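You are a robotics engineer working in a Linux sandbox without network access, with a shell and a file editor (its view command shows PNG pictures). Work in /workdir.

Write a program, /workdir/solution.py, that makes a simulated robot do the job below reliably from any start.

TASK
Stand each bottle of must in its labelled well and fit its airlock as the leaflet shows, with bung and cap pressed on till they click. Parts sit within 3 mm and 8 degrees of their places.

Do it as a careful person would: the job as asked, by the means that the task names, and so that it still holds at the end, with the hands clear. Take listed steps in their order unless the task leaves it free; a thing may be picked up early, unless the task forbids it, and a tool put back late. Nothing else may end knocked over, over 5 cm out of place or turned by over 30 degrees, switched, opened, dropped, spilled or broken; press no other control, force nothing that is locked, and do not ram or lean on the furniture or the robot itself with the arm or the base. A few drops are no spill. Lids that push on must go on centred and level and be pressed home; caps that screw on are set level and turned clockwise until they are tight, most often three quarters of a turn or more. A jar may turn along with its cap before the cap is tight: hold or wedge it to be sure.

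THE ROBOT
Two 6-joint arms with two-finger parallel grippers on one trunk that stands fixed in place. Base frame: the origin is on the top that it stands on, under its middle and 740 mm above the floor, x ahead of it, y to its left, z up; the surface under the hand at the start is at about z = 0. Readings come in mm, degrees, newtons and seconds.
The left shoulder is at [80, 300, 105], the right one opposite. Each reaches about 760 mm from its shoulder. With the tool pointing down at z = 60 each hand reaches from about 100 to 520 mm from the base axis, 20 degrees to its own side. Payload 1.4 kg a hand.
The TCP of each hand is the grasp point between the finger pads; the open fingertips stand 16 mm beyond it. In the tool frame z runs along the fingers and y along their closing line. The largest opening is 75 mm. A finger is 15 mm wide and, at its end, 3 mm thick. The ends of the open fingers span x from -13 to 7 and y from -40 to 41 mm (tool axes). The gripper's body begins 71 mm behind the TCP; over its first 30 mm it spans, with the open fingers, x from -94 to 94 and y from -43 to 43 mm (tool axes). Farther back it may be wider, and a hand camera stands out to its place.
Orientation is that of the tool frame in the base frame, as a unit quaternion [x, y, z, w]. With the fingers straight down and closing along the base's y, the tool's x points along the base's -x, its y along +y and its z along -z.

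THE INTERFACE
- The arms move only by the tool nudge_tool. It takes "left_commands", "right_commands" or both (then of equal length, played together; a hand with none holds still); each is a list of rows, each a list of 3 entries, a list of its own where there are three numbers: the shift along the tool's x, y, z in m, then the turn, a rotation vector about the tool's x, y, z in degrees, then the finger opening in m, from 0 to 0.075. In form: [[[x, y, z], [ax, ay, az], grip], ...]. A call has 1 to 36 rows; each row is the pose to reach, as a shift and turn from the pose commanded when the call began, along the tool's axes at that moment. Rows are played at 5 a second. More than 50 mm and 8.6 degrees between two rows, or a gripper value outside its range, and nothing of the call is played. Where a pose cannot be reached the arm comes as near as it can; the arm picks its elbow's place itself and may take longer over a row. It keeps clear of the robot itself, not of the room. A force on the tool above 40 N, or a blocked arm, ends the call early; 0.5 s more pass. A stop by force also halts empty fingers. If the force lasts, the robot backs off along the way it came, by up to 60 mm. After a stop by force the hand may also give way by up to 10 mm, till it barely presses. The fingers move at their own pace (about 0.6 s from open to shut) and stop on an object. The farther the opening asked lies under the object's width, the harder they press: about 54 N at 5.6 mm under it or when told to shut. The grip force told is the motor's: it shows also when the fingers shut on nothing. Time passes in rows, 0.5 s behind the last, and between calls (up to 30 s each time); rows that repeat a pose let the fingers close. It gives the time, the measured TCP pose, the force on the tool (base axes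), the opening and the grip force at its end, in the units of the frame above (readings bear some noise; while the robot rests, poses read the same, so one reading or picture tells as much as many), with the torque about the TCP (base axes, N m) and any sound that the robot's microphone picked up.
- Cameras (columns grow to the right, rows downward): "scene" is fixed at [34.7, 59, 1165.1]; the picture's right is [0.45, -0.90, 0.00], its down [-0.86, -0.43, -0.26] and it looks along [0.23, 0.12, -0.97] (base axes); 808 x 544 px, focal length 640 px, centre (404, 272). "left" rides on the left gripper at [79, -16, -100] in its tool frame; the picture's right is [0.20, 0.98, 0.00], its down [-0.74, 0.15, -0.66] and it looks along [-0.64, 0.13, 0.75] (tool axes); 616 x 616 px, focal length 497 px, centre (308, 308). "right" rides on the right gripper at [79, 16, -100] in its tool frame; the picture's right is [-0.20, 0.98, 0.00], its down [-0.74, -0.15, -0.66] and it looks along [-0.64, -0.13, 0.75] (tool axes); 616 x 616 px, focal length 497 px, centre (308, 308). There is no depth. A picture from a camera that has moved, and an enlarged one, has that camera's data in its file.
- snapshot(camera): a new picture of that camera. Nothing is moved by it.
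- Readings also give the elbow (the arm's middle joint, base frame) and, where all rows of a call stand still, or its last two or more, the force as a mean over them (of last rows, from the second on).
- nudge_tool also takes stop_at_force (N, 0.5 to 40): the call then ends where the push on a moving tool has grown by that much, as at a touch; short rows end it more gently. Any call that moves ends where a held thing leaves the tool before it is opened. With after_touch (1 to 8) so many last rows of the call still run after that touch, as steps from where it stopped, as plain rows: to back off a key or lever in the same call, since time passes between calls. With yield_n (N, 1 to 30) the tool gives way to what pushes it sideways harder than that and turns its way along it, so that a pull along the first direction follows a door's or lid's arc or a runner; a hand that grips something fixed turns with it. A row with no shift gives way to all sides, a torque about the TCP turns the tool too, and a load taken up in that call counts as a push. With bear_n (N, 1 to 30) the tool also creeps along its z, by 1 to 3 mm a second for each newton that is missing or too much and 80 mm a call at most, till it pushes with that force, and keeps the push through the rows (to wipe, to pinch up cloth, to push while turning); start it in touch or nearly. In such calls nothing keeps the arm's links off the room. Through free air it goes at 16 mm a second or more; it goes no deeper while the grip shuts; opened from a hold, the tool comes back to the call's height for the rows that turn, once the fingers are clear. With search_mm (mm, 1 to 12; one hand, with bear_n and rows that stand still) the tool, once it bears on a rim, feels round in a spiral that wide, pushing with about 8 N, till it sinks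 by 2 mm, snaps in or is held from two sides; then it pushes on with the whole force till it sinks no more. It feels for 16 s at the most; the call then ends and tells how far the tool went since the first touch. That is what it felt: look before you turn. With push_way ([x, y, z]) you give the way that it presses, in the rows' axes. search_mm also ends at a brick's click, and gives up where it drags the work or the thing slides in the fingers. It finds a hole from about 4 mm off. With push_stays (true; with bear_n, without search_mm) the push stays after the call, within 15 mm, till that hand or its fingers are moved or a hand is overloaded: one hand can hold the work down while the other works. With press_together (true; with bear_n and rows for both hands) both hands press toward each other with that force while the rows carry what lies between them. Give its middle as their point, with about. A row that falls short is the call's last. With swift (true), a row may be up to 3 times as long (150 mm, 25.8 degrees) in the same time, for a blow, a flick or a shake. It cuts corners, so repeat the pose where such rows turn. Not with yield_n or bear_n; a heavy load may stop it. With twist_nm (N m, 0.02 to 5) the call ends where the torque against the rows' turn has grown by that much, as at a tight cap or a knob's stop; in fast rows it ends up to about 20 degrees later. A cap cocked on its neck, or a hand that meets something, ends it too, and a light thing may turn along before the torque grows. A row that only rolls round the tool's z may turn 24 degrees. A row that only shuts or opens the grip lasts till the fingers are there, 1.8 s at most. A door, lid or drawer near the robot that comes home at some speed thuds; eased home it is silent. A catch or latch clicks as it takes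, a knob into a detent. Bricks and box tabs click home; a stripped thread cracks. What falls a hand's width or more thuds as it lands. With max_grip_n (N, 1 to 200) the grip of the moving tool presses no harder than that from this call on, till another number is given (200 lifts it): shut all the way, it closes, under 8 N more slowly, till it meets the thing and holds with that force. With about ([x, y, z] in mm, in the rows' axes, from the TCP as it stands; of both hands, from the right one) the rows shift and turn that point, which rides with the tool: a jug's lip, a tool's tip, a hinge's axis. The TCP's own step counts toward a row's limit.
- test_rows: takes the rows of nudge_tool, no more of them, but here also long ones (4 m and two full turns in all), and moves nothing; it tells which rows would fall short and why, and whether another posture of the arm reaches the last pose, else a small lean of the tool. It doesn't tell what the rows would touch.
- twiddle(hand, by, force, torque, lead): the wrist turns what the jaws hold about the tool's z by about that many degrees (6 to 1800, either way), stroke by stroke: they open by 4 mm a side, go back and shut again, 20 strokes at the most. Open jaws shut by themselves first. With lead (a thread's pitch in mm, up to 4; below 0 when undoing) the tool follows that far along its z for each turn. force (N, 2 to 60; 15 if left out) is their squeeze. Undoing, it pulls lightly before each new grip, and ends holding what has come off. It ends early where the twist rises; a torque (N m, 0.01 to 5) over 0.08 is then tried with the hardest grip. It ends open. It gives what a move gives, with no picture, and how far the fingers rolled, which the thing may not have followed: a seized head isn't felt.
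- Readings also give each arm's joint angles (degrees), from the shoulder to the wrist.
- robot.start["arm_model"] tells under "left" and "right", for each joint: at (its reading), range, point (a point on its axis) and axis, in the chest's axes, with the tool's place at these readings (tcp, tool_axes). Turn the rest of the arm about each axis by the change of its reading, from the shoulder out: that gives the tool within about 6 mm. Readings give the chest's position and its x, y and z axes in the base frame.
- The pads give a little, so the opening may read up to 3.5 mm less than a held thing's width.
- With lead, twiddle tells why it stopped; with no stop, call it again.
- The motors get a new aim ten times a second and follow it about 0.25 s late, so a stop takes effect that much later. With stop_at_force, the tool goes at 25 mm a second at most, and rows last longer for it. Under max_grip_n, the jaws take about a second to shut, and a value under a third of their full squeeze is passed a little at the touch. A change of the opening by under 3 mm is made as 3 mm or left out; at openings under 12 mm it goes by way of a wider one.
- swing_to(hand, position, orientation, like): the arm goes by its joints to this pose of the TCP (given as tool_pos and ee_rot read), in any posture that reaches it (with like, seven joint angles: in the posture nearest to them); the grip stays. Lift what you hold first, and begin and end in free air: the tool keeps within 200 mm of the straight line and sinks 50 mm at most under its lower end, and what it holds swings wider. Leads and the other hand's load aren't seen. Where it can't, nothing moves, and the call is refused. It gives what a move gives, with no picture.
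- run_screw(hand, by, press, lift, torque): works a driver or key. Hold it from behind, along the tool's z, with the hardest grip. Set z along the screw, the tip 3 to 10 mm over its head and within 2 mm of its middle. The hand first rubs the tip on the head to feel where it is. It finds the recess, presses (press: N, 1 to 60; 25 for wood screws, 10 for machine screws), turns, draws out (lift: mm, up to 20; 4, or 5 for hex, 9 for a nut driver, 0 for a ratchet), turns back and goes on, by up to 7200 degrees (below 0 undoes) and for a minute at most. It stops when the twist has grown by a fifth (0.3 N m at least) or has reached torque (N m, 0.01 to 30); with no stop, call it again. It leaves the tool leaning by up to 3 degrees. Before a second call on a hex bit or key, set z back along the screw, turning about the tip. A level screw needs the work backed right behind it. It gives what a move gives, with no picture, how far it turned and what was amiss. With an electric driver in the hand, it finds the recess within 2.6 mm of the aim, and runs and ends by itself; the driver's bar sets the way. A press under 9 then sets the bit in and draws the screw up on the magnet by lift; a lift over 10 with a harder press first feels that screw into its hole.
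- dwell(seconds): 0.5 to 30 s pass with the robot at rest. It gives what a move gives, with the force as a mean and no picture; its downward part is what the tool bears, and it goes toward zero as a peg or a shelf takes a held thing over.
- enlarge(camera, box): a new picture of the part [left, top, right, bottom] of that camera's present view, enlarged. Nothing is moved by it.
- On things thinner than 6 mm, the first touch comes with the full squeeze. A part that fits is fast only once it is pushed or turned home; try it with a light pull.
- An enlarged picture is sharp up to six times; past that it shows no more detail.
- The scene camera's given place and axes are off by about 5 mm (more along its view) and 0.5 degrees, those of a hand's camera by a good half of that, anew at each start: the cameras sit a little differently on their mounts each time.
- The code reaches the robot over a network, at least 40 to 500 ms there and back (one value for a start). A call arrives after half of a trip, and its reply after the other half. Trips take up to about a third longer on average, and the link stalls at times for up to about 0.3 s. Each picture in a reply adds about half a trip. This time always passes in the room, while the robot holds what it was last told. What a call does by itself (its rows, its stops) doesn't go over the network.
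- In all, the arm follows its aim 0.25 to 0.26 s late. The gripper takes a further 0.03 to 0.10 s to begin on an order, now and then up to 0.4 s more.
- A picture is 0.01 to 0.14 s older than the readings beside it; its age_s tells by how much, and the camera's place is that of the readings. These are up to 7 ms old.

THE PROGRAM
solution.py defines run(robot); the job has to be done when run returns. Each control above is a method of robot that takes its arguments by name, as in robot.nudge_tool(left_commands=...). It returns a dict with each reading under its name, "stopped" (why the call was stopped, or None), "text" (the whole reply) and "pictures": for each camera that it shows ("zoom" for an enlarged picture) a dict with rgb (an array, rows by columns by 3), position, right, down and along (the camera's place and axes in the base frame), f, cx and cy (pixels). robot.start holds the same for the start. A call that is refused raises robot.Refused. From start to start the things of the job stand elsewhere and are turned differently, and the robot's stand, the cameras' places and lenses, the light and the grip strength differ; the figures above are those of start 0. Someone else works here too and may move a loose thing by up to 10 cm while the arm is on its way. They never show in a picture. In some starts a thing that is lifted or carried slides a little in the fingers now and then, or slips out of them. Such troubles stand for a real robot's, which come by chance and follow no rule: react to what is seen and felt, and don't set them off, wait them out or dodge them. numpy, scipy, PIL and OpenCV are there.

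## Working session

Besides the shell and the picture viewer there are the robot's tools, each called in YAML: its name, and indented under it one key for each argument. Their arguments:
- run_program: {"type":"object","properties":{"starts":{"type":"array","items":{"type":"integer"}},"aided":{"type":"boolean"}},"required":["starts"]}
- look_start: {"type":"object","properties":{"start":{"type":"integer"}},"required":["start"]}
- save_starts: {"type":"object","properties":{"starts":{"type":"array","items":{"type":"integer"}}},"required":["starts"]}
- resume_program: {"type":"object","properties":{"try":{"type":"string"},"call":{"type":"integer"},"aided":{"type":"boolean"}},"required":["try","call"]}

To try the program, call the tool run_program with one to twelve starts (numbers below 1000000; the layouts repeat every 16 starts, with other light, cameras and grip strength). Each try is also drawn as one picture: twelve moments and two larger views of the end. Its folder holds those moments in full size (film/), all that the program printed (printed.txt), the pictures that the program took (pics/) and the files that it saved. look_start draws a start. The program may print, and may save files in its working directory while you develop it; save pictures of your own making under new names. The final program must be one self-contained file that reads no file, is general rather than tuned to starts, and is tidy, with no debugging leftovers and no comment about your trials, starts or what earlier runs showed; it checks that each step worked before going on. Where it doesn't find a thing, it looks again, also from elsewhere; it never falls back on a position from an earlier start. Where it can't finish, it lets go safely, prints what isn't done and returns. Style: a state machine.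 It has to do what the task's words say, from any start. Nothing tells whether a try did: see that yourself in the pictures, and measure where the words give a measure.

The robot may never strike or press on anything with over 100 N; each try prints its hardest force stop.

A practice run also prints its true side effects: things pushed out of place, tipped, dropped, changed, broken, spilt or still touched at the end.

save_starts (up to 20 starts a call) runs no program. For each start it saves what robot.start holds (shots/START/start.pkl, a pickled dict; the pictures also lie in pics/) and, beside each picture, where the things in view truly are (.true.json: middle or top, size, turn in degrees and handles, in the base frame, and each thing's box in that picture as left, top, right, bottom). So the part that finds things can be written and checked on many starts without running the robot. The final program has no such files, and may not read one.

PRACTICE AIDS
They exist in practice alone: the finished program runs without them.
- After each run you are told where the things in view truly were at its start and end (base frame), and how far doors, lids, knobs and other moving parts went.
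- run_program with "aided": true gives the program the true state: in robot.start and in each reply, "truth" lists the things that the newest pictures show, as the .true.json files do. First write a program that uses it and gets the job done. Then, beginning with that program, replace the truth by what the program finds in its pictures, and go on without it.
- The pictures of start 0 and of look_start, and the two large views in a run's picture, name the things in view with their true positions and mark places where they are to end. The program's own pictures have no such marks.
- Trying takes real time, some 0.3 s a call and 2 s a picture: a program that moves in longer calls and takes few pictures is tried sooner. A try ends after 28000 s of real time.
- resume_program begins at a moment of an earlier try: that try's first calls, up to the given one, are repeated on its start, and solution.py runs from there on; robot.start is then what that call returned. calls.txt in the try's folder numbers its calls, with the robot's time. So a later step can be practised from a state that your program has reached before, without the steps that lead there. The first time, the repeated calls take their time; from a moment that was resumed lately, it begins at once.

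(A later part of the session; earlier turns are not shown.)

```bash
cd /workdir && cat src/77_world.py src/78_choose.py
```

```text
# ---------------------------------------------------------------------------------------------
# The map of the table
# ---------------------------------------------------------------------------------------------

TABLE = lattice(range(30, 720, 3), range(-780, 880, 3), [0])


def spaced(points, step):
    return points[(np.round(points[:, :2]) % step == 0).all(1)]


CELLS = spaced(TABLE, 30)


def overhead_view(link, arms):
    """The scene camera's picture at twice its size, pieced together, with the robot masked."""
    whole = link.picture("scene")
    size = np.array(whole["rgb"].shape[1::-1])
    centre, rgb = 2 * np.array([whole["cx"], whole["cy"]]), np.zeros((*(2 * size[::-1]), 3), np.uint8)
    for corner in itertools.product((0.0, 0.455), repeat=2):
        tile = link.picture("scene", [*(corner * size), *(np.add(corner, 0.545) * size)])
        zoom = 2 * whole["f"] / tile["f"]
        shift = centre - 0.5 - zoom * (np.array([tile["cx"], tile["cy"]]) - 0.5)
        cv2.warpAffine(tile["rgb"], np.column_stack([zoom * np.eye(2), shift]), (2 * size).tolist(), rgb,
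                       cv2.INTER_LINEAR, cv2.BORDER_TRANSPARENT)
    view = View({**whole, "rgb": rgb, "f": 2 * whole["f"], "cx": centre[0], "cy": centre[1]})
    hide_robot(view, arms)
    view.tint = view.table_colour()
    return view


def hide_robot(view, arms):
    view.hide_balls(MAST[:2], 10)
    for arm in arms:
        view.hide_balls(np.vstack([arm_balls(arm.hand, arm.joints), base_balls(arm.hand)]), 12)


def parking_places(hand, eye):
    """Joint angles that hold an arm high over its own side, and the cells that each hides from eye."""
    q = np.array(list(itertools.product(range(-50, 51, 25), range(-60, 1, 15), range(35, 161, 25),
                                        range(-70, 51, 30), [90], [0])), float)
    centres, radii = body_balls(hand, q, hand_balls(hand, WIDE_OPEN)[::3])
    x, y, z = centres[..., 0], centres[..., 1] * SIDE[hand], centres[..., 2]
    fine = ((x - radii > -300) & (x + radii < 480) & (y - radii > 90) & (y + radii < 415)).all(1)
    fine &= ((z - radii)[:, :16] > 290).all(1) & usable(hand, q) & (q[:, 1:4].sum(1) > 15)
    offsets = centres[fine] - eye
    along = offsets @ unit(CELLS + 20 * UP - eye).T
    return q[fine], (norm(offsets)[..., None] ** 2 - along ** 2 < (radii[:, None] + 15) ** 2).any(1)


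class World:
    """What stands where: the holder with what is built in its wells, and everything else."""

    def __init__(self):
        self.holder = None
        self.others = []
        self.wells = {}
        self.built = dict.fromkeys(FLAVOURS, 0)
        self.misses = []
        self.interest = None
        self.look_anew()

    def look_anew(self):
        """Rates each cell by how likely it is to hide something."""
        reaches = np.array([norm(CELLS - arm_root(hand)) for hand in SIDE]).min(0)
        self.interest = (CELLS[:, 0] > 80) * (reaches > 150) * np.clip((720 - reaches) / 200, 0, 1)

    def has_seen(self, view):
        self.interest[view.shows(view.project(CELLS[:, None] + arc(20, 15, count=6))).all(1)] *= 0.1

    def name(self, flavour, step):
        return STEPS[step] if step else flavour

    def seat(self, flavour, step):
        height = WELL_FLOOR + PIECES[self.name(flavour, step)].seat
        return Pose(self.holder.pose.apply([self.wells[flavour], 0, height]))

    def support(self, flavour, step):
        """The thing on which the piece of this step sits."""
        step -= 1 + (STEPS[step] == "cap")
        return self.holder if step < 0 else Thing(self.name(flavour, step), self.seat(flavour, step))

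    def standing_on(self, flavour, step):
        """What already stands on that thing."""
        if step == 0:
            return [thing for other in FLAVOURS for thing in self.stack(other)]
        return self.stack(flavour)[3:]

    def stack(self, flavour):
        return [Thing(self.name(flavour, step), self.seat(flavour, step)) for step in range(self.built[flavour])]

    def things(self, without=None):
        """Everything but one loose thing, or but the stack of one flavour."""
        stacks = [thing for flavour in FLAVOURS if flavour != without for thing in self.stack(flavour)]
        return [thing for thing in [self.holder, *self.others, *stacks] if thing not in (None, without)]

    def loose(self, name):
        return [thing for thing in self.others if thing.name == name]

    def likeliest(self, name):
        return sorted(self.loose(name), key=self.trust, reverse=True)[:self.expected(name)]

    def expected(self, name):
        """How many things of this name should lie about."""
        used = sum(self.name(flavour, step) == name for flavour in FLAVOURS for step in range(self.built[flavour]))
        return KINDS[name].count - used

    def missing(self):
        names = [name for name in PIECES if len(self.loose(name)) < self.expected(name)]
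        return names + ["holder"] * (self.holder is None)

    def sides(self):
        """The range of y that is known to be free of walls."""
        places = [0.0] + [thing.pose.pos[1] for thing in self.things() if thing.name in PIECES]
        return min(-430.0, min(places) - 130), max(430.0, max(places) + 130)

    def trust(self, thing):
        """Things that a hand has looked for in vain count less."""
        return thing.quality * 0.6 ** sum(name == thing.name and norm(place - thing.middle) < 20
                                          for name, place in self.misses)

    def review(self, view):
        """Brings the map up to date with a view from the scene camera."""
        places = TABLE[view.inside(view.project(TABLE))]
        self.follow_holder(view, spaced(places, 6))
        view.hide([cloud for flavour in FLAVOURS for cloud in self.stack_hulls(flavour)], 8)
        if not self.loose("leaflet"):
            self.others += detect(view, [KINDS["leaflet"]], lattice(range(540, 800, 12), range(-504, 620, 12), [0]))[:1]
        view.hide([easel.pose.apply(easel_face((-210, 210), (0, 1))) for easel in self.loose("leaflet")], 4)
        hidden = view.hidden.copy()
        view.hide(self.holder.hulls() if self.holder else [])
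        self.merge(view, detect(view, [KINDS["rack"]], spaced(places, 6), 0.2), ["rack"])
        view.hidden = hidden
        self.merge(view, detect(view, [KINDS[name] for name in FLAVOURS if self.expected(name)], places, 0.15), FLAVOURS)
        view.hide([cloud for name in FLAVOURS for thing in self.loose(name) for cloud in thing.hulls()], 2)
        kinds = [kind for kind in PART_KINDS if self.expected(kind.name)]
        self.merge(view, detect(view, kinds, places, 0.25), STEPS[1:])
        self.has_seen(view)

    def supplement(self, view):
        """Adds the missing things that a hand's camera shows."""
        view.hide([cloud for thing in self.things() if thing.shape is not RACK for cloud in thing.hulls()], 12)
        places = TABLE[view.shows(view.project(TABLE + 20 * UP)) & (norm(TABLE - view.eye.pos) < 650)]
        kinds = [kind for kind in [*KINDS.values(), *LYING.values()] if kind.name in self.missing()]
        for thing in detect(view, kinds, places):
            if thing.name == "holder":
                self.holder = self.holder or thing
            elif thing.name in self.missing() and self.trust(thing) > 0.15:
                self.others.append(thing)
        self.has_seen(view)

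    def lose(self, thing):
        """Strikes out a thing that a hand has not found in its place."""
        self.others.remove(thing)
        self.misses.append((thing.name, thing.middle))

    def stack_hulls(self, flavour):
        return [cloud for thing in self.stack(flavour) for cloud in thing.hulls()]

    def follow_holder(self, view, places):
        if self.holder is not None:
            hidden = view.hidden.copy()
            view.hide([cloud for flavour in FLAVOURS for cloud in self.stack_hulls(flavour)], 4)
            result = fit(view, HOLDER, self.holder.pose, view.doubt, (6.0, 4.0, 3.0, 2.0, 1.2, 0.8))
            view.hidden = hidden
            if result.sight < 0.2:
                return
            if result.support > 0.5:
                self.holder.pose = Pose(result.pose.pos * [1, 1, 0], about(2, heading(result.pose.rot[:, 0])))
                return
        for thing in detect(view, [KINDS["holder"]], places, 0.25)[:1]:
            if self.holder is not None and thing.pose.rot[:, 0] @ self.holder.pose.rot[:, 0] < 0:
                thing.pose = thing.pose @ Pose(np.zeros(3), about(2, 180.0))
            self.holder = thing

    def merge(self, view, found, names):
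        """Keeps the likeliest of the things found and of those known before."""
        for name in names:
            things = [thing for thing in found if thing.name == name]
            for old in self.loose(name):
                self.others.remove(old)
                same = [thing for thing in things if norm(thing.middle - old.middle) < 14 and thing.lying == old.lying]
                if same:
                    same[0].quality = max(same[0].quality, old.quality)
                    continue
                if view.shows(view.project(np.vstack(old.hulls()))).mean() > 0.9:
                    old.quality *= 0.5
                things.append(old)
            self.others += [thing for rank, thing in enumerate(sorted(things, key=self.trust, reverse=True))
                            if self.trust(thing) > (0.15 if rank < self.expected(name) else 0.45)]


# ---------------------------------------------------------------------------------------------
# Choosing the next move
# ---------------------------------------------------------------------------------------------

RELAY_COST = 14.0


@dataclass
class Move:
    """A thing goes from one stance to another: onto the stack of a flavour, or to a spot on the table."""
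    thing: Thing
    pick: Stance
    put: Stance
    goal: Pose
    flavour: str
    cost: float


class Planner:
    def __init__(self, world, hands):
        self.world, self.hands = world, hands
        self.tried = []

    def room(self, side, without=None, other=None):
        """other: balls that stand for the other arm; by default it is taken as it is."""
        other = self.hands[OTHER[side]].body() if other is None else other
        return Room(side, self.world.things(without), other, self.world.sides(), self.hands[side].offset)

    def free_room(self, side, without=None):
        """The room for an arm once the other is parked."""
        return self.room(side, without, arm_balls(OTHER[side], self.hands[OTHER[side]].parking, 3))

    def lookouts(self, stance, flavour):
        """Joint angles from which the other hand can watch a bottle go into its well, best first."""
        side, seat = OTHER[stance.hand], self.world.seat(flavour, 0)
        tools = stance.tool, stance.tool.shifted(50 * UP), backed(stance.tool, RETREAT)
        room = self.room(side, other=np.vstack([arm_balls(stance.hand, inverse(stance.hand, tool.pos, tool.rot), 3)
                                                for tool in tools]))
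        points = np.vstack([seat.apply(np.vstack([arc(38, 34, count=8), arc(25, 75, count=4), arc(25, 125, count=4)])),
                            self.world.holder.pose.apply(lattice((-140, -48, 48, 140), (-46, 46), [44]))])
        return viewpoints(room, self.hands[side].camera, points + room.offset, (25, 55))

    def ways(self, piece, pose, without, moves, **options):
        """The stances of both hands at a place; those that have failed there cost more."""
        found = {}
        for side in SIDE:
            found.update(stances(self.free_room(side, without), piece, pose, moves, **options))
        for failed in self.tried:
            for stance in found.values():
                distance, angle = failed.tool.apart(stance.tool)
                stance.cost += 5.0 * (failed.hand == stance.hand and distance < 25 and angle < 12)
        return found

    def seatings(self, flavour, step):
        piece = PIECES[self.world.name(flavour, step)]
        found = self.ways(piece, self.world.seat(flavour, step), flavour, fit_moves(piece),
                          tilts=TILTS[(TILTS > 10) & (TILTS < 96)])
        for stance in found.values():
            stance.cost += min(((stance.tilt - 32) / 12) ** 2, 25.0 if piece.clicks else 6.0)
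        for side in SIDE if step == 0 else ():
            own = sorted((stance for stance in found.values() if stance.hand == side), key=lambda stance: stance.cost)
            rating = max([rating for rating, _ in self.lookouts(own[0], flavour)] if own else [], default=0.0)
            for stance in own:
                stance.cost += 50.0 * max(0.55 - rating, 0.0)
        return found

    def urgent_first(self, flavours, step):
        """The stacks in the order of how much harder they get once the others have grown."""
        def cost(flavour):
            return min([stance.cost for stance in self.seatings(flavour, step).values()], default=99.0)

        built, losses = self.world.built, {}
        for flavour in flavours:
            now = cost(flavour)
            self.world.built = {**built, **{other: step + 1 for other in flavours if other != flavour}}
            losses[flavour] = cost(flavour) - now + 0.1 * now
            self.world.built = built
        return sorted(flavours, key=losses.get, reverse=True)

    def spots(self, thing):
        """Free places on the table, well apart, those that both arms reach easily first."""
        low, high = self.world.sides()
        places = lattice(range(130, 560, 20), np.arange(low + 130, high - 129, 20), [15])
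        space = np.min([self.free_room(side, thing).distances(places + self.hands[side].offset) for side in SIDE], 0)
        reaches = np.array([norm(places - arm_root(side)) for side in SIDE])
        cost = (np.maximum(110 - space, 0) + 0.5 * np.maximum(reaches.max(0) - 440, 0)
                + np.maximum(260 - reaches.min(0), 0))
        cost[space < thing.shape.radius + 30] = np.inf
        chosen = []
        while len(chosen) < 10 and np.isfinite(cost.min()):
            chosen.append(places[cost.argmin()] * [1, 1, 0])
            cost[norm(places - places[cost.argmin()]) < 75] = np.inf
        return chosen

    def relays(self, thing):
        """The poses in which a thing could be set down and taken anew, each with its stances."""
        piece, rests = PIECES[thing.name], [Pose(np.zeros(3))]
        if thing.shape is CUP:
            rests = [Pose(np.zeros(3), about(2, yaw)) @ LYING["cup"].rest for yaw in range(0, 360, 45)]
        poses = [rest.shifted(spot) for spot in self.spots(thing) for rest in rests]
        return [(pose, self.ways(piece, pose, thing, PICK_MOVES, spins=SPINS[::2])) for pose in poses]

    def best_move(self, thing, picks, flavour, seatings, step):
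        """The direct move of a thing, or None."""
        goal = self.world.seat(flavour, step)
        moves = [Move(thing, picks[key], seatings[key], goal, flavour, picks[key].cost + seatings[key].cost)
                 for key in picks if key in seatings]
        return min(moves, key=lambda move: move.cost, default=None)

    def relayed_move(self, thing, picks, seatings):
        """The first move of the best way by one or more spots on the table, or None."""
        relays = [(pose, ways) for pose, ways in self.relays(thing) if ways]
        remaining, moves = {key: stance.cost for key, stance in seatings.items()}, []
        for _ in range(3):
            onward = [min([ways[key].cost + remaining[key] for key in ways if key in remaining], default=np.inf)
                      for _, ways in relays]
            for (pose, ways), rest in zip(relays, onward):
                for key, put in ways.items():
                    cost = put.cost + RELAY_COST + rest
                    remaining[key] = min(remaining.get(key, np.inf), cost)
                    if key in picks and np.isfinite(cost):
                        moves.append(Move(thing, picks[key], put, pose, None, picks[key].cost + cost))
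        return min(moves, key=lambda move: move.cost, default=None)

    def laying(self, thing, key):
        """A move to the table for a thing that a hand holds at some (hand, tilt), or None."""
        moves = [Move(thing, ways[key], ways[key], pose, None, ways[key].cost)
                 for pose, ways in self.relays(thing) if key in ways]
        return min(moves, key=lambda move: move.cost, default=None)

    def choose(self, flavours, step):
        """The next move towards giving these stacks the piece of this step, or None."""
        for flavour in self.urgent_first(flavours, step):
            name, seatings = self.world.name(flavour, step), self.seatings(flavour, step)
            picks = {thing: self.ways(PIECES[name], thing.pose, thing, PICK_MOVES) for thing in self.world.likeliest(name)}
            moves = [self.best_move(thing, picks[thing], flavour, seatings, step) for thing in picks]
            if seatings and not any(move and move.cost < RELAY_COST for move in moves):
                moves += [self.relayed_move(thing, picks[thing], seatings) for thing in picks if picks[thing]]
            if any(moves):
                return min(filter(None, moves), key=lambda move: move.cost + 4 * (1 - self.world.trust(move.thing)))
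        return None
```

```bash
cd /workdir && cat src/80_hand.py
```

```text
# ---------------------------------------------------------------------------------------------
# A hand that steers by its camera
# ---------------------------------------------------------------------------------------------

FULL_GRIP, HARDEST_PUSH = 60.0, 42.0


def surroundings(shape, pose, margin):
    """Points that frame a shape with some room round it."""
    cloud = pose.apply(np.vstack(shape.hulls()))
    return np.vstack([cloud + margin * way for way in np.vstack([np.eye(3), -np.eye(3)])])


def carried_to(tool, held, goal):
    """The tool pose nearest in turn to tool that puts a held thing (in tool axes) on goal's axis and foot."""
    rot = aligning((tool @ held).axis, goal.axis) @ tool.rot
    return Pose(goal.pos - rot @ held.pos, rot)


def squared(pose):
    """The same turned solid, with its y as near the tool's y as can be."""
    x = unit(np.cross([0, 1, 0], pose.axis))
    return Pose(pose.pos, np.column_stack([x, np.cross(pose.axis, x), pose.axis]))


def sure(result, shape, what):
    """The pose of a fit, if enough of its outline lies on edges."""
    if result.support < (0.4 if shape.top == BOTTLE.top else 0.55):
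        raise Setback(f"{what} is not to be seen where it should be")
    return result.pose


def sought(view, shape, pose, spread, lean):
    return locate(view, shape, pose, spread, 3.0) if spread > 10 else track(view, shape, pose, spread, lean)


class Site:
    """The thing below a seat, with its pose in the readings of the hand that works there."""

    def __init__(self, hand, below, seat, standing):
        """below, seat and standing (the things that hide parts of below) are as on the map."""
        self.hand, self.name, self.shape = hand, below.name, hand.piece.below
        self.pose, self.seat = hand.expected(below.pose, below.shape.top), below.pose.local(seat.pos)
        self.cover = [below.pose.local(cloud) for thing in standing for cloud in thing.hulls()]
        self.eye = None

    def over(self, gap):
        return Pose(self.pose.apply(self.seat + gap * UP), self.pose.rot)

    def frame(self, pose, margin):
        if self.shape is HOLDER:
            return surroundings(HOLDER, pose, margin)
        return pose.apply(np.vstack([arc(22 + margin, self.shape.top + z) for z in (margin, -40)]))

    def find_below(self, view, pose, spread):
        view.hide([pose.apply(cloud) for cloud in self.cover], 3.0)
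        return sure(sought(view, self.shape, pose, spread, 1.0), self.shape, f"the {self.name} below")

    def sight(self, name, shape, pose, spread):
        """Finds a piece near pose and the thing below in one picture; returns the piece's pose."""
        view = self.hand.camera.look(np.vstack([surroundings(shape, pose, 8), self.frame(self.pose, spread + 3)]))
        pose = sure(track(view, shape, pose, 3.5, 2.0), shape, f"the {name}")
        view.hide([pose.apply(cloud) for cloud in shape.hulls()], 0.7)
        self.pose = self.find_below(view, self.pose, spread)
        self.eye = self.pose.local(view.eye.pos) - self.seat
        return pose

    def miss(self, pose, height):
        """How far a point on a piece's axis is from its place, and the line of sight to it."""
        return self.over(height).local(pose.along(height)), unit(self.eye - height * UP)

    def beside(self, pose):
        """How far off the middle a bottle rests; its known height makes up for the camera's poor sense of distance."""
        miss, ray = self.miss(pose, 40.0)
        return (miss - np.clip(miss[2], -3, 3) / ray[2] * ray) * [1, 1, 0]


class WatchedSite(Site):
    """A site that the load hides from its own hand, so that the other hand looks on."""

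    def __init__(self, hand, below, seat, standing, watcher):
        super().__init__(hand, below, seat, standing)
        self.watcher, self.seen = watcher, watcher.expected(below.pose, below.shape.top)

    def sight(self, name, shape, pose, spread):
        link = self.seen @ self.pose.inverse()
        seen = link @ pose
        view = self.watcher.camera.look(np.vstack([surroundings(shape, seen, spread), self.frame(self.seen, spread)]))
        balls = arm_balls(self.hand.side, self.hand.arm.joints)
        view.hide_balls(np.column_stack([link.apply(balls[:, :3]), balls[:, 3]]), 0)
        hidden = view.hidden.copy()
        seen = sure(sought(view, shape, seen, spread, 1.0), shape, f"the {name}")
        for margin in (spread, 2.0)[spread < 10:]:
            view.hidden = hidden.copy()
            view.hide([seen.apply(cloud) for cloud in shape.hulls()], 1.5)
            self.seen = self.find_below(view, self.seen, margin)
        self.pose = self.seen.turned(aligning(seen.axis, pose.axis), seen.pos).shifted(pose.pos - seen.pos)
        self.eye = self.seen.local(view.eye.pos) - self.seat
        return pose


class Hand:
    """offset: how far its readings lie off the map; slant: the vertical in its readings, in the axes
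    of its first joint; load: the thing in its fingers, in tool axes."""

    def __init__(self, link, side):
        self.side = side
        self.arm = Arm(link, side)
        self.camera = HandCamera(self.arm)
        self.parking = REST
        self.offset, self.slant, self.sightings = np.zeros(3), UP, 0
        self.load = None

    @property
    def piece(self):
        return PIECES[self.load.name]

    @property
    def trunk(self):
        return about(2, -SIDE[self.side] * self.arm.joints[0])

    @property
    def plumb(self):
        return self.trunk @ self.slant

    def expected(self, pose, height):
        """How a pose of the map should read; height is where on its axis that matters."""
        return pose.turned(aligning(UP, self.plumb), pose.along(height)).shifted(self.offset)

    def compare(self, mapped, seen, height):
        """Learns from a thing of the map that the camera has found."""
        self.sightings += 1
        share = max(1 / self.sightings, 0.4)
        self.offset = self.offset + share * (seen.along(height) - mapped.along(height) - self.offset)
        if mapped.axis[2] > 0.99:
            self.slant = unit(self.slant + share * (seen.axis @ self.trunk - self.slant))

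    def balls(self):
        balls = hand_balls(self.side, max(self.arm.opening, self.arm.grip))
        return balls if self.load is None else np.vstack([balls, balls_of(self.load.shape, self.load.pose)])

    def body(self):
        """Balls that cover the arm and its load."""
        balls = [arm_balls(self.side, self.arm.joints, 3)]
        if self.load is not None:
            balls.append(balls_of(self.load.shape, self.arm.pose @ self.load.pose))
        return np.vstack(balls)

    def travel(self, room, goal):
        """Goes through free air to joint angles."""
        if np.isnan(goal).any():
            raise Setback(f"the {self.side} arm cannot reach there")
        if abs(goal - self.arm.joints).max() < 1.5:
            return
        full = self.load is not None and self.load.shape is BOTTLE
        corners = route(room, self.arm.joints, goal, self.balls(), self.load.pose.axis if full else None)
        if corners is None:
            raise Setback(f"no free way for the {self.side} arm")
        self.arm.follow(timed(corners, 4.0 if full else 6.0))

    def reachable(self, tool, centre):
        """The tool's pose, pitched a little about centre if a joint would otherwise pass its limit."""
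        options = [tool.turned(turn(angle * tool.rot[:, 1]), centre) for angle in (0, 1.5, -1.5, 3, -3, 5, -5, 7, -7)]
        return next((option for option in options if joint_room(self.arm.solve(option)) > 0.5), tool)

    def steer(self, tool, point, step, free=True):
        """Goes to a pose, with most care for one point (in tool axes)."""
        goal = tool.apply(point)
        tool = self.reachable(tool, goal)
        if norm(self.arm.pose.apply(point) - goal) > 4.0 or self.arm.pose.apart(tool)[1] > 2.0:
            self.arm.glide(tool, step, free)
        self.arm.trim(point, goal, free)

    def withdraw(self, distance):
        """Draws the fingers back along their length."""
        goal = backed(self.arm.pose, distance)
        self.arm.glide(self.reachable(goal, goal.pos))

    def rise(self, shift):
        goal = self.arm.pose.shifted(shift)
        self.arm.glide(self.reachable(goal, goal.pos))

    # -- Taking a thing

    def find(self, thing):
        """The pose of a thing of the map in the arm's readings."""
        guess = self.expected(thing.pose, thing.shape.pivot)
        view = self.camera.look(surroundings(thing.shape, guess, 28))
        pose = sure(locate(view, thing.shape, guess, 28, 8 if thing.lying else 3), thing.shape, f"the {thing.name}")
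        if thing.shape is BOTTLE and flavour_of(view, pose) != thing.name:
            raise Setback(f"that bottle does not hold the {thing.name} must")
        self.compare(thing.pose, pose, thing.shape.pivot)
        return pose

    def straddle(self, name, shape, pose, tilt):
        """Brings the open fingers round a piece, of which shape shows; returns its pose."""
        piece, start = PIECES[name], self.arm.pose
        grip = piece.grip(tilt)
        for distance, tolerance in ((30, 5.0), (0, 1.8)):
            for _ in range(4):
                goal = backed(carried_to(start, grip, pose), distance)
                pad = grip.along(piece.height)
                self.steer(goal, pad, 12.0)
                view = self.camera.look(surroundings(shape, pose, 10))
                pose = sure(track(view, shape, pose), shape, f"the {name}")
                miss = view.tool.local(pose.along(piece.height)) - pad - distance * UP
                if norm(miss) < tolerance:
                    break
        return pose

    def shut(self, name, pose):
        """Shuts the fingers on the piece at pose."""
        piece = PIECES[name]
        self.arm.set_grip(0.0, max_grip_n=piece.squeeze)
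        self.arm.hold(4)
        held = self.arm.pose.inverse() @ pose
        self.arm.lever = held.along(piece.height) * [1, 0, 1]
        self.load = Thing(name, squared(held.shifted(self.arm.lever - held.along(piece.height))))
        if not self.holds():
            raise Setback(f"the fingers have not got the {name}")

    def holds(self):
        return self.load is not None and 0.55 * self.piece.width < self.arm.opening < self.piece.width + 5

    def lift(self):
        pose = self.arm.pose @ self.load.pose
        self.arm.carry(self.piece.weight)
        self.rise(45 * (pose.axis if pose.axis[2] > 0.98 else self.plumb))
        self.see_load()

    def outline(self):
        """The shape of the load; the rubber bung gives in the grip."""
        if not self.holds():
            raise Setback(f"the {self.load.name} has left the fingers")
        share = min((self.arm.opening + 1) / self.piece.width, 1.0)
        return Squeezed(BUNG, share) if self.load.shape is BUNG else self.load.shape

    def see_load(self):
        """Measures how the load lies in the fingers."""
        shape, pose = self.outline(), self.arm.pose @ self.load.pose
        view = self.camera.look(surroundings(shape, pose, 8))
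        pose = sure(track(view, shape, pose, 3.5, 2.0), shape, f"the {self.load.name} in the hand")
        self.load.pose = squared(view.tool.inverse() @ pose)

    # -- Putting it in its place

    def measure(self, site, spread=4.0, inserted=False):
        """Where the load's foot is, from its seat."""
        shape = self.outline()
        shape = self.piece.shown if inserted and shape is self.load.shape else shape
        pose = site.sight(self.load.name, shape, self.arm.pose @ self.load.pose, spread)
        self.load.pose = squared(self.arm.pose.inverse() @ pose)
        return site.over(0).local(pose.pos)

    def lower(self, goal):
        """Takes the load to where it may touch something."""
        self.arm.glide(self.reachable(carried_to(self.arm.pose, self.load.pose, goal), goal.pos), 6.0, free=False)

    def hover(self, site, gap, tolerance, tries=5, inserted=False):
        """Centres the load over its seat; returns how far it is still off."""
        for _ in range(tries):
            self.steer(carried_to(self.arm.pose, self.load.pose, site.over(gap)), self.load.pose.pos, 8.0, not inserted)
            miss = self.measure(site, inserted=inserted) - gap * UP
            if norm(miss[:2]) < tolerance and abs(miss[2]) < tolerance + 1.5:
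                break
        return norm(miss[:2])

    def push(self, site, force):
        self.arm.bear(self.seated, force * site.pose.axis)

    def aim_at_seat(self, site):
        seat = site.over(0)
        self.seated = self.arm.solve(self.reachable(carried_to(self.arm.pose, self.load.pose, seat), seat.pos))

    def insert(self, site):
        """Lowers the load into its seat, as far as it goes without force."""
        piece = self.piece
        self.hover(site, piece.clear + 8, 4.0)
        if self.hover(site, piece.entry + 3, 1.2 if piece.play else 0.8) > 2.5:
            raise Setback(f"the {self.load.name} will not stay over its seat")
        gap = 4.0 * piece.play
        self.aim_at_seat(site)
        self.lower(site.over(gap))
        if not piece.play:
            self.push(site, 8.0 if piece.clicks else 5.0)
        if self.measure(site, 6.0, inserted=True)[2] > gap + (5.0 if piece.play or piece.clicks else 2.5):
            raise Setback(f"the {self.load.name} has not gone in")

    def centre(self, site):
        """Centres a load that sits with play. A bottle is set down; a bell drops the last bit."""
        if self.load.shape is not BOTTLE:
            self.hover(site, 2.5, 0.7, 4, inserted=True)
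            return
        aside = np.zeros(3)
        for _ in range(4):
            goal = site.over(0).shifted(site.pose.rot @ aside)
            self.steer(carried_to(self.arm.pose, self.load.pose, goal.shifted(4 * goal.axis)), self.load.pose.pos, 6.0, False)
            self.lower(goal.shifted(-4 * goal.axis))
            self.measure(site, inserted=True)
            beside = site.beside(self.arm.pose @ self.load.pose)
            if norm(beside) < 1.0:
                break
            aside -= 0.85 * beside
        self.unburden()

    def unburden(self):
        """Lets the table or the seat take the load over."""
        self.arm.carry(0.0)
        self.arm.bear(self.arm.joints)

    def press(self, site, clicks):
        """Pushes ever harder until there is a click beyond the count of clicks, then eases off."""
        link = self.arm.link
        self.arm.set_grip(0.0, max_grip_n=FULL_GRIP)
        for force in np.arange(12.0, HARDEST_PUSH + 1, 3.0):
            self.push(site, force)
            if link.clicks > clicks or norm(self.arm.reading("contact_force")) > 36:
                break
        self.push(site, force / 2)
        self.push(site, 1.0)

    def set_down(self, goal):
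        """Lowers the load on to the table; goal is its pose there on the map. Returns its pose as read."""
        goal = self.expected(goal, self.piece.height)
        self.see_load()
        self.steer(carried_to(self.arm.pose, self.load.pose, goal.shifted(12 * self.plumb)), self.load.pose.pos, 8.0)
        for depth in range(3, 28, 4):
            self.lower(goal.shifted(-depth * self.plumb))
            if ((self.arm.pose @ self.load.pose).pos - goal.pos) @ self.plumb > 4.0 - depth:
                break
        self.unburden()
        return self.arm.pose @ self.load.pose

    def let_go(self):
        opening = self.piece.opening if self.load else max(self.arm.grip, self.arm.opening)
        self.load = None
        self.arm.carry(0.0)
        self.arm.set_grip(opening, max_grip_n=200)
        self.arm.hold(2)

    def inspect(self, name, site):
        """The pose of a piece that should sit on a site, and whether it sits there well."""
        piece = PIECES[name]
        pose = site.sight(name, piece.shown, site.over(0), 5.0)
        miss, ray = site.miss(pose, piece.shown.above)
        slack = 2.5 * (piece.shape is BOTTLE)
        return pose, (norm(np.cross(miss, ray)) < 2.0 + slack and abs(miss @ ray) < 7.0 + slack
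                      and angle_between(pose.axis, site.pose.axis) < 6.0)
```

```bash
cd /workdir && cat src/90_job.py && cat dev/trace.py dev/devlog.py dev/build.py dev/off.py dev/ed.py dev/lg.sh
```

```text
# ---------------------------------------------------------------------------------------------
# The job, as a state machine: each state does one step, checks it and returns the next state
# ---------------------------------------------------------------------------------------------

class Job:
    PATIENCE = 10

    def __init__(self, robot):
        self.link = Link(robot)
        self.hands = {side: Hand(self.link, side) for side in SIDE}
        self.world = World()
        self.planner = Planner(self.world, self.hands)
        self.parkings = {side: parking_places(side, camera_pose(robot.start["pictures"]["scene"]).pos) for side in SIDE}
        self.hand = self.hands["left"]
        self.move = self.site = None
        self.setbacks = self.searches = self.attempts = self.clicks = 0
        self.flaws = []

    def run(self):
        state = self.prepare
        while state is not None:
            try:
                state = state()
            except Setback as setback:
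                print(f"Setback in {state.__name__}: {setback}")
                self.setbacks += 1
                state = self.remedy(state)

    def remedy(self, state):
        """The state that follows a setback in a state."""
        if state == self.finish or self.setbacks > 2 * self.PATIENCE:
            return self.report
        if state == self.press:
            return self.release
        if state in (self.carry, self.insert, self.centre, self.lay_down) and self.hand.holds():
            return self.lift_clear
        return self.back_off

    @property
    def step(self):
        return min(self.world.built.values())

    @property
    def room(self):
        return self.planner.room(self.hand.side)

    def review(self):
        view = overhead_view(self.link, [hand.arm for hand in self.hands.values()])
        self.world.review(view)
        if self.world.holder is not None and not self.world.wells:
            self.note_labels(view, self.world.holder.pose, 3)

    def note_labels(self, view, holder, least):
        view.hide([cloud for thing in self.world.others if thing.name in PIECES for cloud in thing.hulls()], 6)
        wells = read_labels(view, holder)
        if len(wells) >= least:
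            spare = iter(well for well in WELLS if well not in wells.values())
            self.world.wells = {flavour: wells[flavour] if flavour in wells else next(spare) for flavour in FLAVOURS}

    def park(self, hand, joints=None):
        hand.travel(self.planner.room(hand.side), hand.parking if joints is None else joints)

    def use(self, side):
        """Makes way for a hand."""
        self.park(self.hands[OTHER[side]])
        self.hand = self.hands[side]

    def open_parking(self, side):
        """The parking place that leaves most of what is of interest in the scene camera's sight."""
        joints, hidden = self.parkings[side]
        return joints[(hidden @ self.world.interest + 0.002 * abs(joints - REST).sum(1)).argmin()]

    def look_from(self, points, rises, facing=None, lowest=0.0, rank=0):
        """A hand's view of points of the map, placed on the map; None if no hand can see them."""
        options = [(rating, side, q) for side, hand in self.hands.items() for rating, q in
                   viewpoints(self.planner.free_room(side), hand.camera, points + hand.offset, rises, facing, lowest)[:12]]
        options = sorted((option for option in options if option[0] > 0.1), key=lambda option: -option[0])
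        if not options:
            return None
        _, side, q = options[3 * rank % len(options)]
        self.use(side)
        self.hand.arm.grip = WIDE_OPEN
        self.hand.travel(self.room, q)
        view = self.hand.camera.look()
        view.eye = view.eye.shifted(-self.hand.offset)
        return view

    # -- Getting to know the table

    def prepare(self):
        """Raises the hands off the table and checks their cameras."""
        for side, hand in self.hands.items():
            hand.parking = self.open_parking(side)
        self.review()
        for side, hand in self.hands.items():
            view = hand.camera.look()
            view.hide([cloud for thing in self.world.things() for cloud in thing.hulls()], 10)
            hand.camera.tint = view.table_colour()
            start, pitch = hand.arm.pose, links(side, hand.arm.joints)[2][1][:, 1]
            raised = start.turned(turn(-45 * pitch), start.pos).shifted(150 * UP)
            hand.arm.play([start.shifted(20 * UP)] + [raised] * 4)
            calibrated = hand.camera.calibrate()
            self.park(hand)
            if not calibrated and not hand.camera.calibrate():
                print(f"The {side} camera is taken to sit as told.")
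        return self.survey

    def survey(self):
        """Maps the table from above, with the arms moved aside in turn until everything has shown."""
        self.world.look_anew()
        for count in range(4):
            for side, hand in self.hands.items():
                self.park(hand, self.open_parking(side))
            self.review()
            doubtful = any(thing.quality < 0.5 for thing in self.world.others if thing.name in STEPS)
            if not self.world.missing() and (count or not doubtful):
                break
        return self.choose

    def search(self):
        """Looks over the table with the hands' cameras, first where the scene camera sees least."""
        self.world.interest = self.world.interest ** 0.2
        near = norm(CELLS[:, None] - CELLS) < 110
        for _ in range(16):
            patch = near[(near @ self.world.interest).argmax()]
            view = self.look_from(CELLS[patch] + 20 * UP, (45, 90), lowest=210.0)
            self.world.interest[patch] *= 0.1
            if view is not None:
                self.world.supplement(view)
            if not self.lacking():
                break
        return self.choose

    def read_wells(self):
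        """Reads the holder's labels, which are on one of its long sides."""
        holder = self.world.holder.pose
        nearer = np.sign(holder.local(np.zeros(3))[1])
        for rank, side in itertools.product(range(4), (nearer, -nearer)):
            dots = holder.apply(np.vstack([label(well, side)[0][::4] for well in WELLS]))
            facing = side * holder.rot[:, 1]
            view = self.look_from(dots + 12 * facing, (28, 72), facing, rank=rank)
            if view is None:
                continue
            result = locate(view, HOLDER, holder, 28, 3)
            if result.support > 0.6:
                self.note_labels(view, result.pose, 2)
            if self.world.wells:
                self.park(self.hand)
                return self.choose
        raise Setback("the labels cannot be read")

    def lacking(self):
        """Whether the holder or a piece that this step needs is not on the map."""
        needed = {"holder"} | {self.world.name(flavour, self.step) for flavour in FLAVOURS}
        return bool(needed.intersection(self.world.missing()))

    def choose(self):
        if self.step == len(STEPS) or self.setbacks > self.PATIENCE:
            return self.finish
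        self.review()
        if self.lacking() and self.searches < 2:
            self.searches += 1
            return self.survey if self.searches == 1 else self.search
        if self.world.holder is not None and not self.world.wells:
            return self.read_wells
        waiting = [flavour for flavour in FLAVOURS if self.world.built[flavour] == self.step]
        self.move = self.planner.choose(waiting, self.step) if self.world.wells else None
        if self.move is None:
            self.searches = 0
            self.setbacks += 3
            return self.survey
        self.attempts = 0
        return self.fetch

    # -- Moving one piece

    def fetch(self):
        """Takes the chosen thing and lifts it."""
        thing, stance = self.move.thing, self.move.pick
        self.use(stance.hand)
        hand = self.hand
        self.planner.tried.append(stance)
        hand.arm.grip = PIECES[thing.name].opening
        hand.travel(self.room, hand.arm.solve(backed(stance.tool, STAND_OFF)))
        try:
            pose = hand.find(thing)
        except Setback:
            self.world.lose(thing)
            raise
        if hand.sightings == 1 and not self.hands[OTHER[hand.side]].sightings:
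            self.hands[OTHER[hand.side]].offset = hand.offset
        hand.shut(thing.name, hand.straddle(thing.name, thing.shape, pose, stance.tilt))
        self.world.others.remove(thing)
        hand.lift()
        self.planner.tried.pop()
        return self.carry if self.move.flavour else self.lay_down

    def carry(self):
        """Carries the load to just above its seat and finds what it is to sit on."""
        hand, flavour, step = self.hand, self.move.flavour, self.step
        seat, below = self.world.seat(flavour, step), self.world.support(flavour, step)
        stance = self.planner.seatings(flavour, step).get((hand.side, self.move.put.tilt), self.move.put)
        above = seat.shifted(hand.offset + (hand.piece.clear + LEEWAY) * UP)
        self.use(hand.side)
        hand.travel(self.room, hand.arm.solve(hand.reachable(carried_to(stance.tool, hand.load.pose, above), above.pos)))
        standing = self.world.standing_on(flavour, step)
        lookouts = self.planner.lookouts(stance, flavour) if below is self.world.holder else []
        if lookouts:
            watcher = self.hands[OTHER[hand.side]]
            watcher.travel(self.planner.room(watcher.side), lookouts[3 * self.attempts % len(lookouts)][1])
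            self.site = WatchedSite(hand, below, seat, standing, watcher)
        else:
            self.site = Site(hand, below, seat, standing)
        hand.measure(self.site, 26.0)
        if not lookouts:
            hand.compare(seat, self.site.over(0), 0.0)
        self.clicks = self.link.clicks
        return self.insert

    def insert(self):
        self.hand.insert(self.site)
        return self.seating(self.hand.piece)

    def seating(self, piece):
        return self.press if piece.clicks else self.centre if piece.play else self.release

    def centre(self):
        self.hand.centre(self.site)
        return self.release

    def press(self):
        self.hand.press(self.site, self.clicks)
        return self.release

    def release(self):
        if not self.hand.piece.play and not self.hand.piece.clicks:
            self.hand.push(self.site, 1.0)
        self.hand.let_go()
        self.hand.withdraw(RETREAT)
        return self.verify

    def verify(self):
        """Checks that the piece sits well and has clicked if it should; if not, takes hold of it again."""
        hand, name, flavour = self.hand, self.move.thing.name, self.move.flavour
        piece = PIECES[name]
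        pose, well_seated = hand.inspect(name, self.site)
        done = self.link.clicks > self.clicks if piece.clicks else well_seated
        self.attempts += 1
        if not done and self.attempts < 4:
            hand.shut(name, hand.straddle(name, piece.shown, pose, self.move.put.tilt))
            hand.arm.carry(piece.weight)
            if hand.measure(self.site, inserted=True)[2] > 5:
                return self.lift_clear
            hand.aim_at_seat(self.site)
            return self.press if piece.clicks else self.centre if piece.play else self.insert
        if not done:
            self.flaws.append(f"the {STEPS[self.step]} of the {flavour} must is not quite home")
        self.world.built[flavour] += 1
        self.setbacks = self.searches = 0
        self.use(hand.side)
        return self.choose

    def lay_down(self):
        """Puts the load on a free spot of the table, from where it can be taken in a better way."""
        hand, goal = self.hand, self.move.goal
        name = hand.load.name
        tool = carried_to(self.move.put.tool, hand.load.pose, goal.shifted(hand.offset + 45 * UP))
        hand.travel(self.room, hand.arm.solve(hand.reachable(tool, tool.pos)))
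        pose = hand.set_down(goal)
        hand.let_go()
        self.world.others.append(Thing(name, goal.shifted((pose.pos - hand.offset - goal.pos) * [1, 1, 0]), 0.6))
        hand.withdraw(STAND_OFF)
        self.setbacks += 1
        return self.choose

    # -- Setbacks and the end

    def lift_clear(self):
        """Raises the load off its seat; then tries again or lays it down."""
        hand = self.hand
        hand.arm.carry(hand.piece.weight)
        hand.rise((hand.piece.clear + 15) * hand.plumb * (hand.arm.pose.pos[2] < 260))
        self.use(hand.side)
        self.review()
        self.attempts += 1
        if self.move.flavour and self.attempts < 4 and self.setbacks <= self.PATIENCE:
            return self.carry
        self.planner.tried.append(self.move.put)
        self.move = self.planner.laying(self.move.thing, (hand.side, self.move.put.tilt)) or self.move
        return self.carry if self.move.flavour else self.lay_down

    def back_off(self):
        """Frees the hand and takes it out of the way."""
        hand = self.hand
        if hand.holds() and self.move.thing not in self.world.others and self.setbacks < 2 * self.PATIENCE:
            return self.lift_clear
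        hand.let_go()
        if self.room.gap(hand.arm.joints, hand.balls()) < 10:
            hand.withdraw(RETREAT)
        self.park(hand)
        return self.choose

    def finish(self):
        for hand in (self.hand, self.hands[OTHER[self.hand.side]]):
            self.park(hand)
        return self.report

    def report(self):
        undone = [f"the {flavour} must lacks: {', '.join(('place in its well',) + STEPS[1:] if not built else STEPS[built:])}"
                  for flavour, built in self.world.built.items() if built < len(STEPS)]
        print("Not done: " + "; ".join(undone + self.flaws) if undone or self.flaws else "All three airlocks are fitted.")


def run(robot):
    Job(robot).run()
# ---- development tracing ----
import os, functools
NM={'bottle holder':'holder','airlock holder':'rack','leaflet':'leaflet','rubber bung':'bung','airlock cup':'cup','airlock bell':'bell','airlock cap':'cap','plum must bottle':'plum','grape must bottle':'grape','quince must bottle':'quince'}
def print(*a): builtins.print(*a); say('PRINT',*a)
_last=[None,None]; _depth=[0]; JOB=[None]
def shape_name(s):
    for n in ('BOTTLE','BUNG','CUP','BELL','CAP','HOLDER'):
        if s is globals()[n]: return n
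    return '~'+shape_name(s.solid)
def _drawn(f):
    def g(view,shape,pose,*a,**k):
        _depth[0]+=1
        try: r=f(view,shape,pose,*a,**k)
        finally: _depth[0]-=1
        if _depth[0]==0:
            if _last[0] is not view.rgb: _last[:]=view.rgb,np.clip(view.rgb[...,::-1]*1.2,0,255).astype(np.uint8)
            im=_last[1]; px=traced(view,shape,r.pose,max(9/view.scale(r.pose.pos),.3))[1]
            for p in px[view.shows(px)]: cv2.circle(im,tuple(np.round(p*8).astype(int).tolist()),9,(0,255,0),-1,cv2.LINE_AA,3)
            o=im[::-1,::-1].copy(); cv2.putText(o,'s%.2f'%r.support,(5,50),0,.7,(0,255,255),2); os.makedirs('fit',exist_ok=True); cv2.imwrite('fit/%04d.jpg'%_N[0],o)
            c=shape.pivot
            say('    fit',shape_name(shape),'s%.2f v%.2f'%(r.support,r.sight),'at',r.pose.along(c).round(1),'lean',np.degrees(r.pose.axis[:2]).round(1),'moved %.1f %.1f'%(norm(r.pose.along(c)-pose.along(c)),angle_between(r.pose.axis,pose.axis)))
        return r
    return g
locate=_drawn(locate); track=_drawn(track)
def _after(cls,name,note):
    f=getattr(cls,name)
    @functools.wraps(f)
    def g(self,*a,**k):
        r=f(self,*a,**k); note(self,r,*a,**k); return r
    setattr(cls,name,g)
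def _state(name):
    f=getattr(Job,name)
    @functools.wraps(f)
    def g(self):
        JOB[0]=self; say('STATE',name,'t=%.0f'%self.link.readings['time_s'])
        if name=='choose': snap(self)
        return f(self)
    setattr(Job,name,g)
def snap(job):
    link=job.link; robot=link.robot; link.robot=None; rd=link.readings; link.readings=None; P=job.parkings; job.parkings=None
    try:
        os.makedirs('state',exist_ok=True)
        enc=lambda o:('P',o.pos,o.rot) if isinstance(o,Pose) else ('T',o.name,enc(o.pose),o.quality) if isinstance(o,Thing) else {k:enc(v) for k,v in o.items()} if isinstance(o,dict) else [enc(v) for v in o] if isinstance(o,(list,tuple)) else o
        H={s:[{k:v for k,v in vars(o).items() if k not in('link','arm','camera')} for o in (h,h.arm,h.camera)] for s,h in job.hands.items()}
        pickle.dump(enc([H,vars(job.world),job.hand.side]),open('state/%04d.pkl'%_N[0],'wb'))
    finally: link.robot=robot; link.readings=rd; job.parkings=P
def restore(job,path):
    dec=lambda o:Pose(*o[1:]) if isinstance(o,tuple) and o[0]=='P' else Thing(o[1],dec(o[2]),o[3]) if isinstance(o,tuple) else {k:dec(v) for k,v in o.items()} if isinstance(o,dict) else [dec(v) for v in o] if isinstance(o,list) else o
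    H,W,side=dec(pickle.load(open(path,'rb')))
    for s,h in job.hands.items():
        for o,d in zip((h,h.arm,h.camera),H[s]): vars(o).update(d)
    vars(job.world).update(W); job.hand=job.hands[side]
for _n in ('prepare','survey','search','read_wells','choose','fetch','carry','insert','centre','press','release','verify','lay_down','lift_clear','back_off','finish'):
    if hasattr(Job,_n): _state(_n)
def _map(W): return ' '.join('%s%s(%d,%d)%.2f'%(t.name,'~'*int(t.lying),*t.middle[:2],t.quality) for t in [W.holder]+W.others if t)
_prev=[[]]
def _reviewed(W,r,view):
    now=[t for t in [W.holder]+W.others if t]; old=_prev[0]
    new=[t for t in now if not any(n==t.name and norm(m-t.middle)<8 for n,m in old)]; gone=[(n,m) for n,m in old if not any(n==t.name and norm(m-t.middle)<8 for t in now)]
    say('  map +',' '.join('%s%s(%d,%d)%.2f'%(t.name,'~'*int(t.lying),*t.middle[:2],t.quality) for t in new),'-',' '.join('%s(%d,%d)'%(n,*m[:2]) for n,m in gone),'missing',W.missing())
    _prev[0]=[(t.name,t.middle) for t in now]
    im=view.rgb[...,::-1].astype(np.uint8).copy(); im[view.hidden>0]=im[view.hidden>0]//4*3
    for t in now:
        p=view.project(t.middle).astype(int)
        if abs(p).max()<5000: cv2.putText(im,'%s%.1f'%(t.name[:3],t.quality),(int(p[0]),int(p[1])),0,.8,(0,255,0),2)
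    os.makedirs('map',exist_ok=True); cv2.imwrite('map/%04d.jpg'%_N[0],im,[1,70])
_after(World,'review',_reviewed); _after(World,'supplement',_reviewed)
_after(Planner,'choose',lambda s,m,*a: say('  MOVE',None if m is None else '%s %s %s tilt %d cost %.1f+%.1f -> %s %s'%(m.thing.name,m.thing.middle.round(),m.pick.hand,m.pick.tilt,m.pick.cost,m.put.cost,m.flavour,m.goal.pos.round())))
_after(Hand,'measure',lambda s,r,*a,**k: say('  measure',r,'opening',s.arm.opening))
_after(Hand,'compare',lambda s,r,*a: say('  offset',s.offset,'slant',np.degrees(s.slant[:2]),'sag',s.arm.sag,'fric',s.arm.friction))
_after(Hand,'shut',lambda s,r,*a: say('  shut',s.arm.opening,s.arm.reading('grasp_force'),'lever',s.arm.lever))
_after(Hand,'push',lambda s,r,site,F: say('  push',F,s.arm.reading('contact_force'),s.arm.opening))
_after(Hand,'inspect',lambda s,r,name,site: say('  INSPECT',name,site.miss(r[0],PIECES[name].shown.above)[0],site.beside(r[0])[:2] if name in FLAVOURS else '','ang %.1f'%angle_between(r[0].axis,site.pose.axis),r[1]))
_after(Site,'beside',lambda s,r,*a: say('  beside',r))
_after(Arm,'trim',lambda s,r,point,goal,*a: say('    trim',(s.pose.apply(point)-goal).round(1)))
_after(HandCamera,'calibrate',lambda s,r: say('  calib',r,s.mount.pos-s.told.pos,'tint',s.tint))
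_after(Job,'note_labels',lambda s,r,*a: say('  wells',s.world.wells))
_fo=flavour_of
def flavour_of(view,pose):
    yaw=np.array([heading(pose.pos-view.eye.pos)]); foot=pose.along(90)-90*UP
    say('  flavour',[round(float(agreement(view,KINDS[f].probes[:2],foot[None],yaw)[0][0]),2) for f in FLAVOURS]); return _fo(view,pose)
RESUME=None
def run(robot):
    job=Job(robot)
    try:
        if RESUME:
            restore(job,'/workdir/runs/'+RESUME+'.pkl'); job.prepare=job.choose
        job.run()
    except Exception:
        import traceback; say(traceback.format_exc()); raise
    finally: save_log(robot)
# ---- development logging ----
import sys, pickle, builtins, time as _time
sys.path.insert(0,'/workdir/dev')
np.set_printoptions(precision=2,suppress=True,linewidth=170)
_LOG=[]; _out=open('dev.txt','w'); _N=[0]
def say(*a): builtins.print('[%d]'%_N[0],*a,file=_out,flush=True)
_call=Link.call
def _logged(self,control,**k):
    _N[0]+=1
    try: r=_call(self,control,**k)
    except Exception as e: say('EXC',control,repr(e)); raise
    d=dict(r)
    if 'pictures' in d: d['pictures']={c:{**p,'rgb':cv2.imencode('.png',p['rgb'])[1] if KEEP_PICS else None} for c,p in d['pictures'].items()}
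    _LOG.append((_N[0],control,k,d))
    if 'left_tool_pos' in r:
        extra=[l for l in r['text'].split('\n') if not l.startswith(('left_','right_','chest','time_s','left joints','right joints','head pan'))]
        if extra or r['stopped']: say('   text:',r['stopped'],extra)
    return r
KEEP_PICS=False
Link.call=_logged
def save_log(robot):
    pickle.dump((robot.start,_LOG),open('log.pkl','wb'))
def truth(link,name=None):
    for n,c,k,r in _LOG[::-1]:
        if 'truth' in r: return [t for t in r['truth'] if name is None or name in t['name']]
    return [t for t in link.robot.start.get('truth',[]) if name is None or name in t['name']]
import glob,sys
def build(tail=None,out='/workdir/solution.py'):
    s=''.join(open(f).read() for f in sorted(glob.glob('/workdir/src/*.py')))
    if tail: s+='\n\n'+''.join(open('/workdir/dev/'+t).read()+'\n' for t in tail)
    open(out,'w').write(s.rstrip()+'\n')
if __name__=='__main__':
    build(None,'/workdir/dev/sol.py'); build(sys.argv[1:] or None)
import sys; sys.path.insert(0,'/workdir/dev')
from sol import *
import pickle,json,glob
np.set_printoptions(precision=2,suppress=True,linewidth=170)
def rd(r,h): return Pose(np.array(r[h+'_tool_pos']),Rotation.from_quat(r[h+'_ee_rot']).as_matrix())
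class Log:
    def __init__(s,run):
        s.start,L=pickle.load(open(glob.glob('/workdir/runs/%s*'%run)[0]+'/log.pkl','rb')); s.L={n:(c,k,r) for n,c,k,r in L}
        s.dir=glob.glob('/workdir/runs/%s*'%run)[0]; files=[f for f in sorted(glob.glob(s.dir+'/pics/*.png'),key=lambda f:int(f.split('/')[-1].split('_')[0])) if '/000_' not in f]
        s.files=dict(zip([n for n,c,k,r in L if c in('snapshot','enlarge')],files))
    def pic(s,n):
        p=dict(list(s.L[n][2]['pictures'].values())[0]); p['rgb']=cv2.imdecode(p['rgb'],1) if p['rgb'] is not None else cv2.imread(s.files[n])[...,::-1].copy(); return p
    def readings(s,n):
        while n>0:
            if n in s.L and 'left_tool_pos' in s.L[n][2]: return s.L[n][2]
            n-=1
        return s.start
    def view(s,n,mount_shift=(0,0,0),tint=None):
        h=s.L[n][1]['camera']; p=s.pic(n)
        if h=='scene': v=View(p); v.tint=tint; return v
        r=s.readings(n); tool=rd(r,h); eye=camera_pose(p)
        v=View(p,eye.shifted(tool.rot@np.array(mount_shift,float))); v.tool=tool; v.tint=None if tint is None else np.array(tint)
        v.doubt=np.array([10,10,8,3,3,8]); v.hide([tool.apply(c) for c in Fingers(r[h+'_opening']).hulls()],.7); return v
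def draw(v,items,gain=1.2,flip=True):
    im=np.clip(v.rgb[...,::-1]*gain,0,255).astype(np.uint8)
    for shape,pose in items:
        px=traced(v,shape,pose,max(6/v.scale(pose.pos),.3))[1]
        for p in px[v.shows(px)]: cv2.circle(im,tuple(np.round(p*8).astype(int).tolist()),8,(0,255,0),-1,cv2.LINE_AA,3)
    return im[::-1,::-1].copy() if flip else im
def sheet(ims,cols,size,path='/workdir/v/a.png'):
    ims=[cv2.resize(i,(size,size*i.shape[0]//i.shape[1]),interpolation=cv2.INTER_AREA) for i in ims]
    H=max(i.shape[0] for i in ims); ims=[cv2.copyMakeBorder(i,0,H-i.shape[0],0,0,0) for i in ims]
    ims+=[ims[0]*0]*(-len(ims)%cols); cv2.imwrite(path,np.vstack([np.hstack(ims[i:i+cols]) for i in range(0,len(ims),cols)]))
def sub(path,old,new,count=1):
    path='/workdir/'+path; s=open(path).read(); assert old in s,(path,old); open(path,'w').write(s.replace(old,new,count))
def cut(path,start,end,new):
    path='/workdir/'+path; s=open(path).read(); a=s.index(start); b=s.index(end,a+1) if end else len(s); open(path,'w').write(s[:a]+new+s[b:])
#!/bin/bash
# lg.sh run from to : compact log
awk -v a=$2 -v b=$3 '{n=substr($1,2)+0} n>=a && n<=b' /workdir/runs/$1*/dev.txt | grep -v -E "    trim|${4:-    fit}|  offset|stops so far: [0-9]+'\]|map \+  -  missing|  wells|STATE (release|choose)" | sed 's/opening/o/g; s/  */ /g; s/\[ /[/g; s/ is not to be seen where it should be/ unseen/; s/PRINT Setback in/!!/; s/STATE //' | cut -c1-170 | tr '\n' '|'; echo
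```

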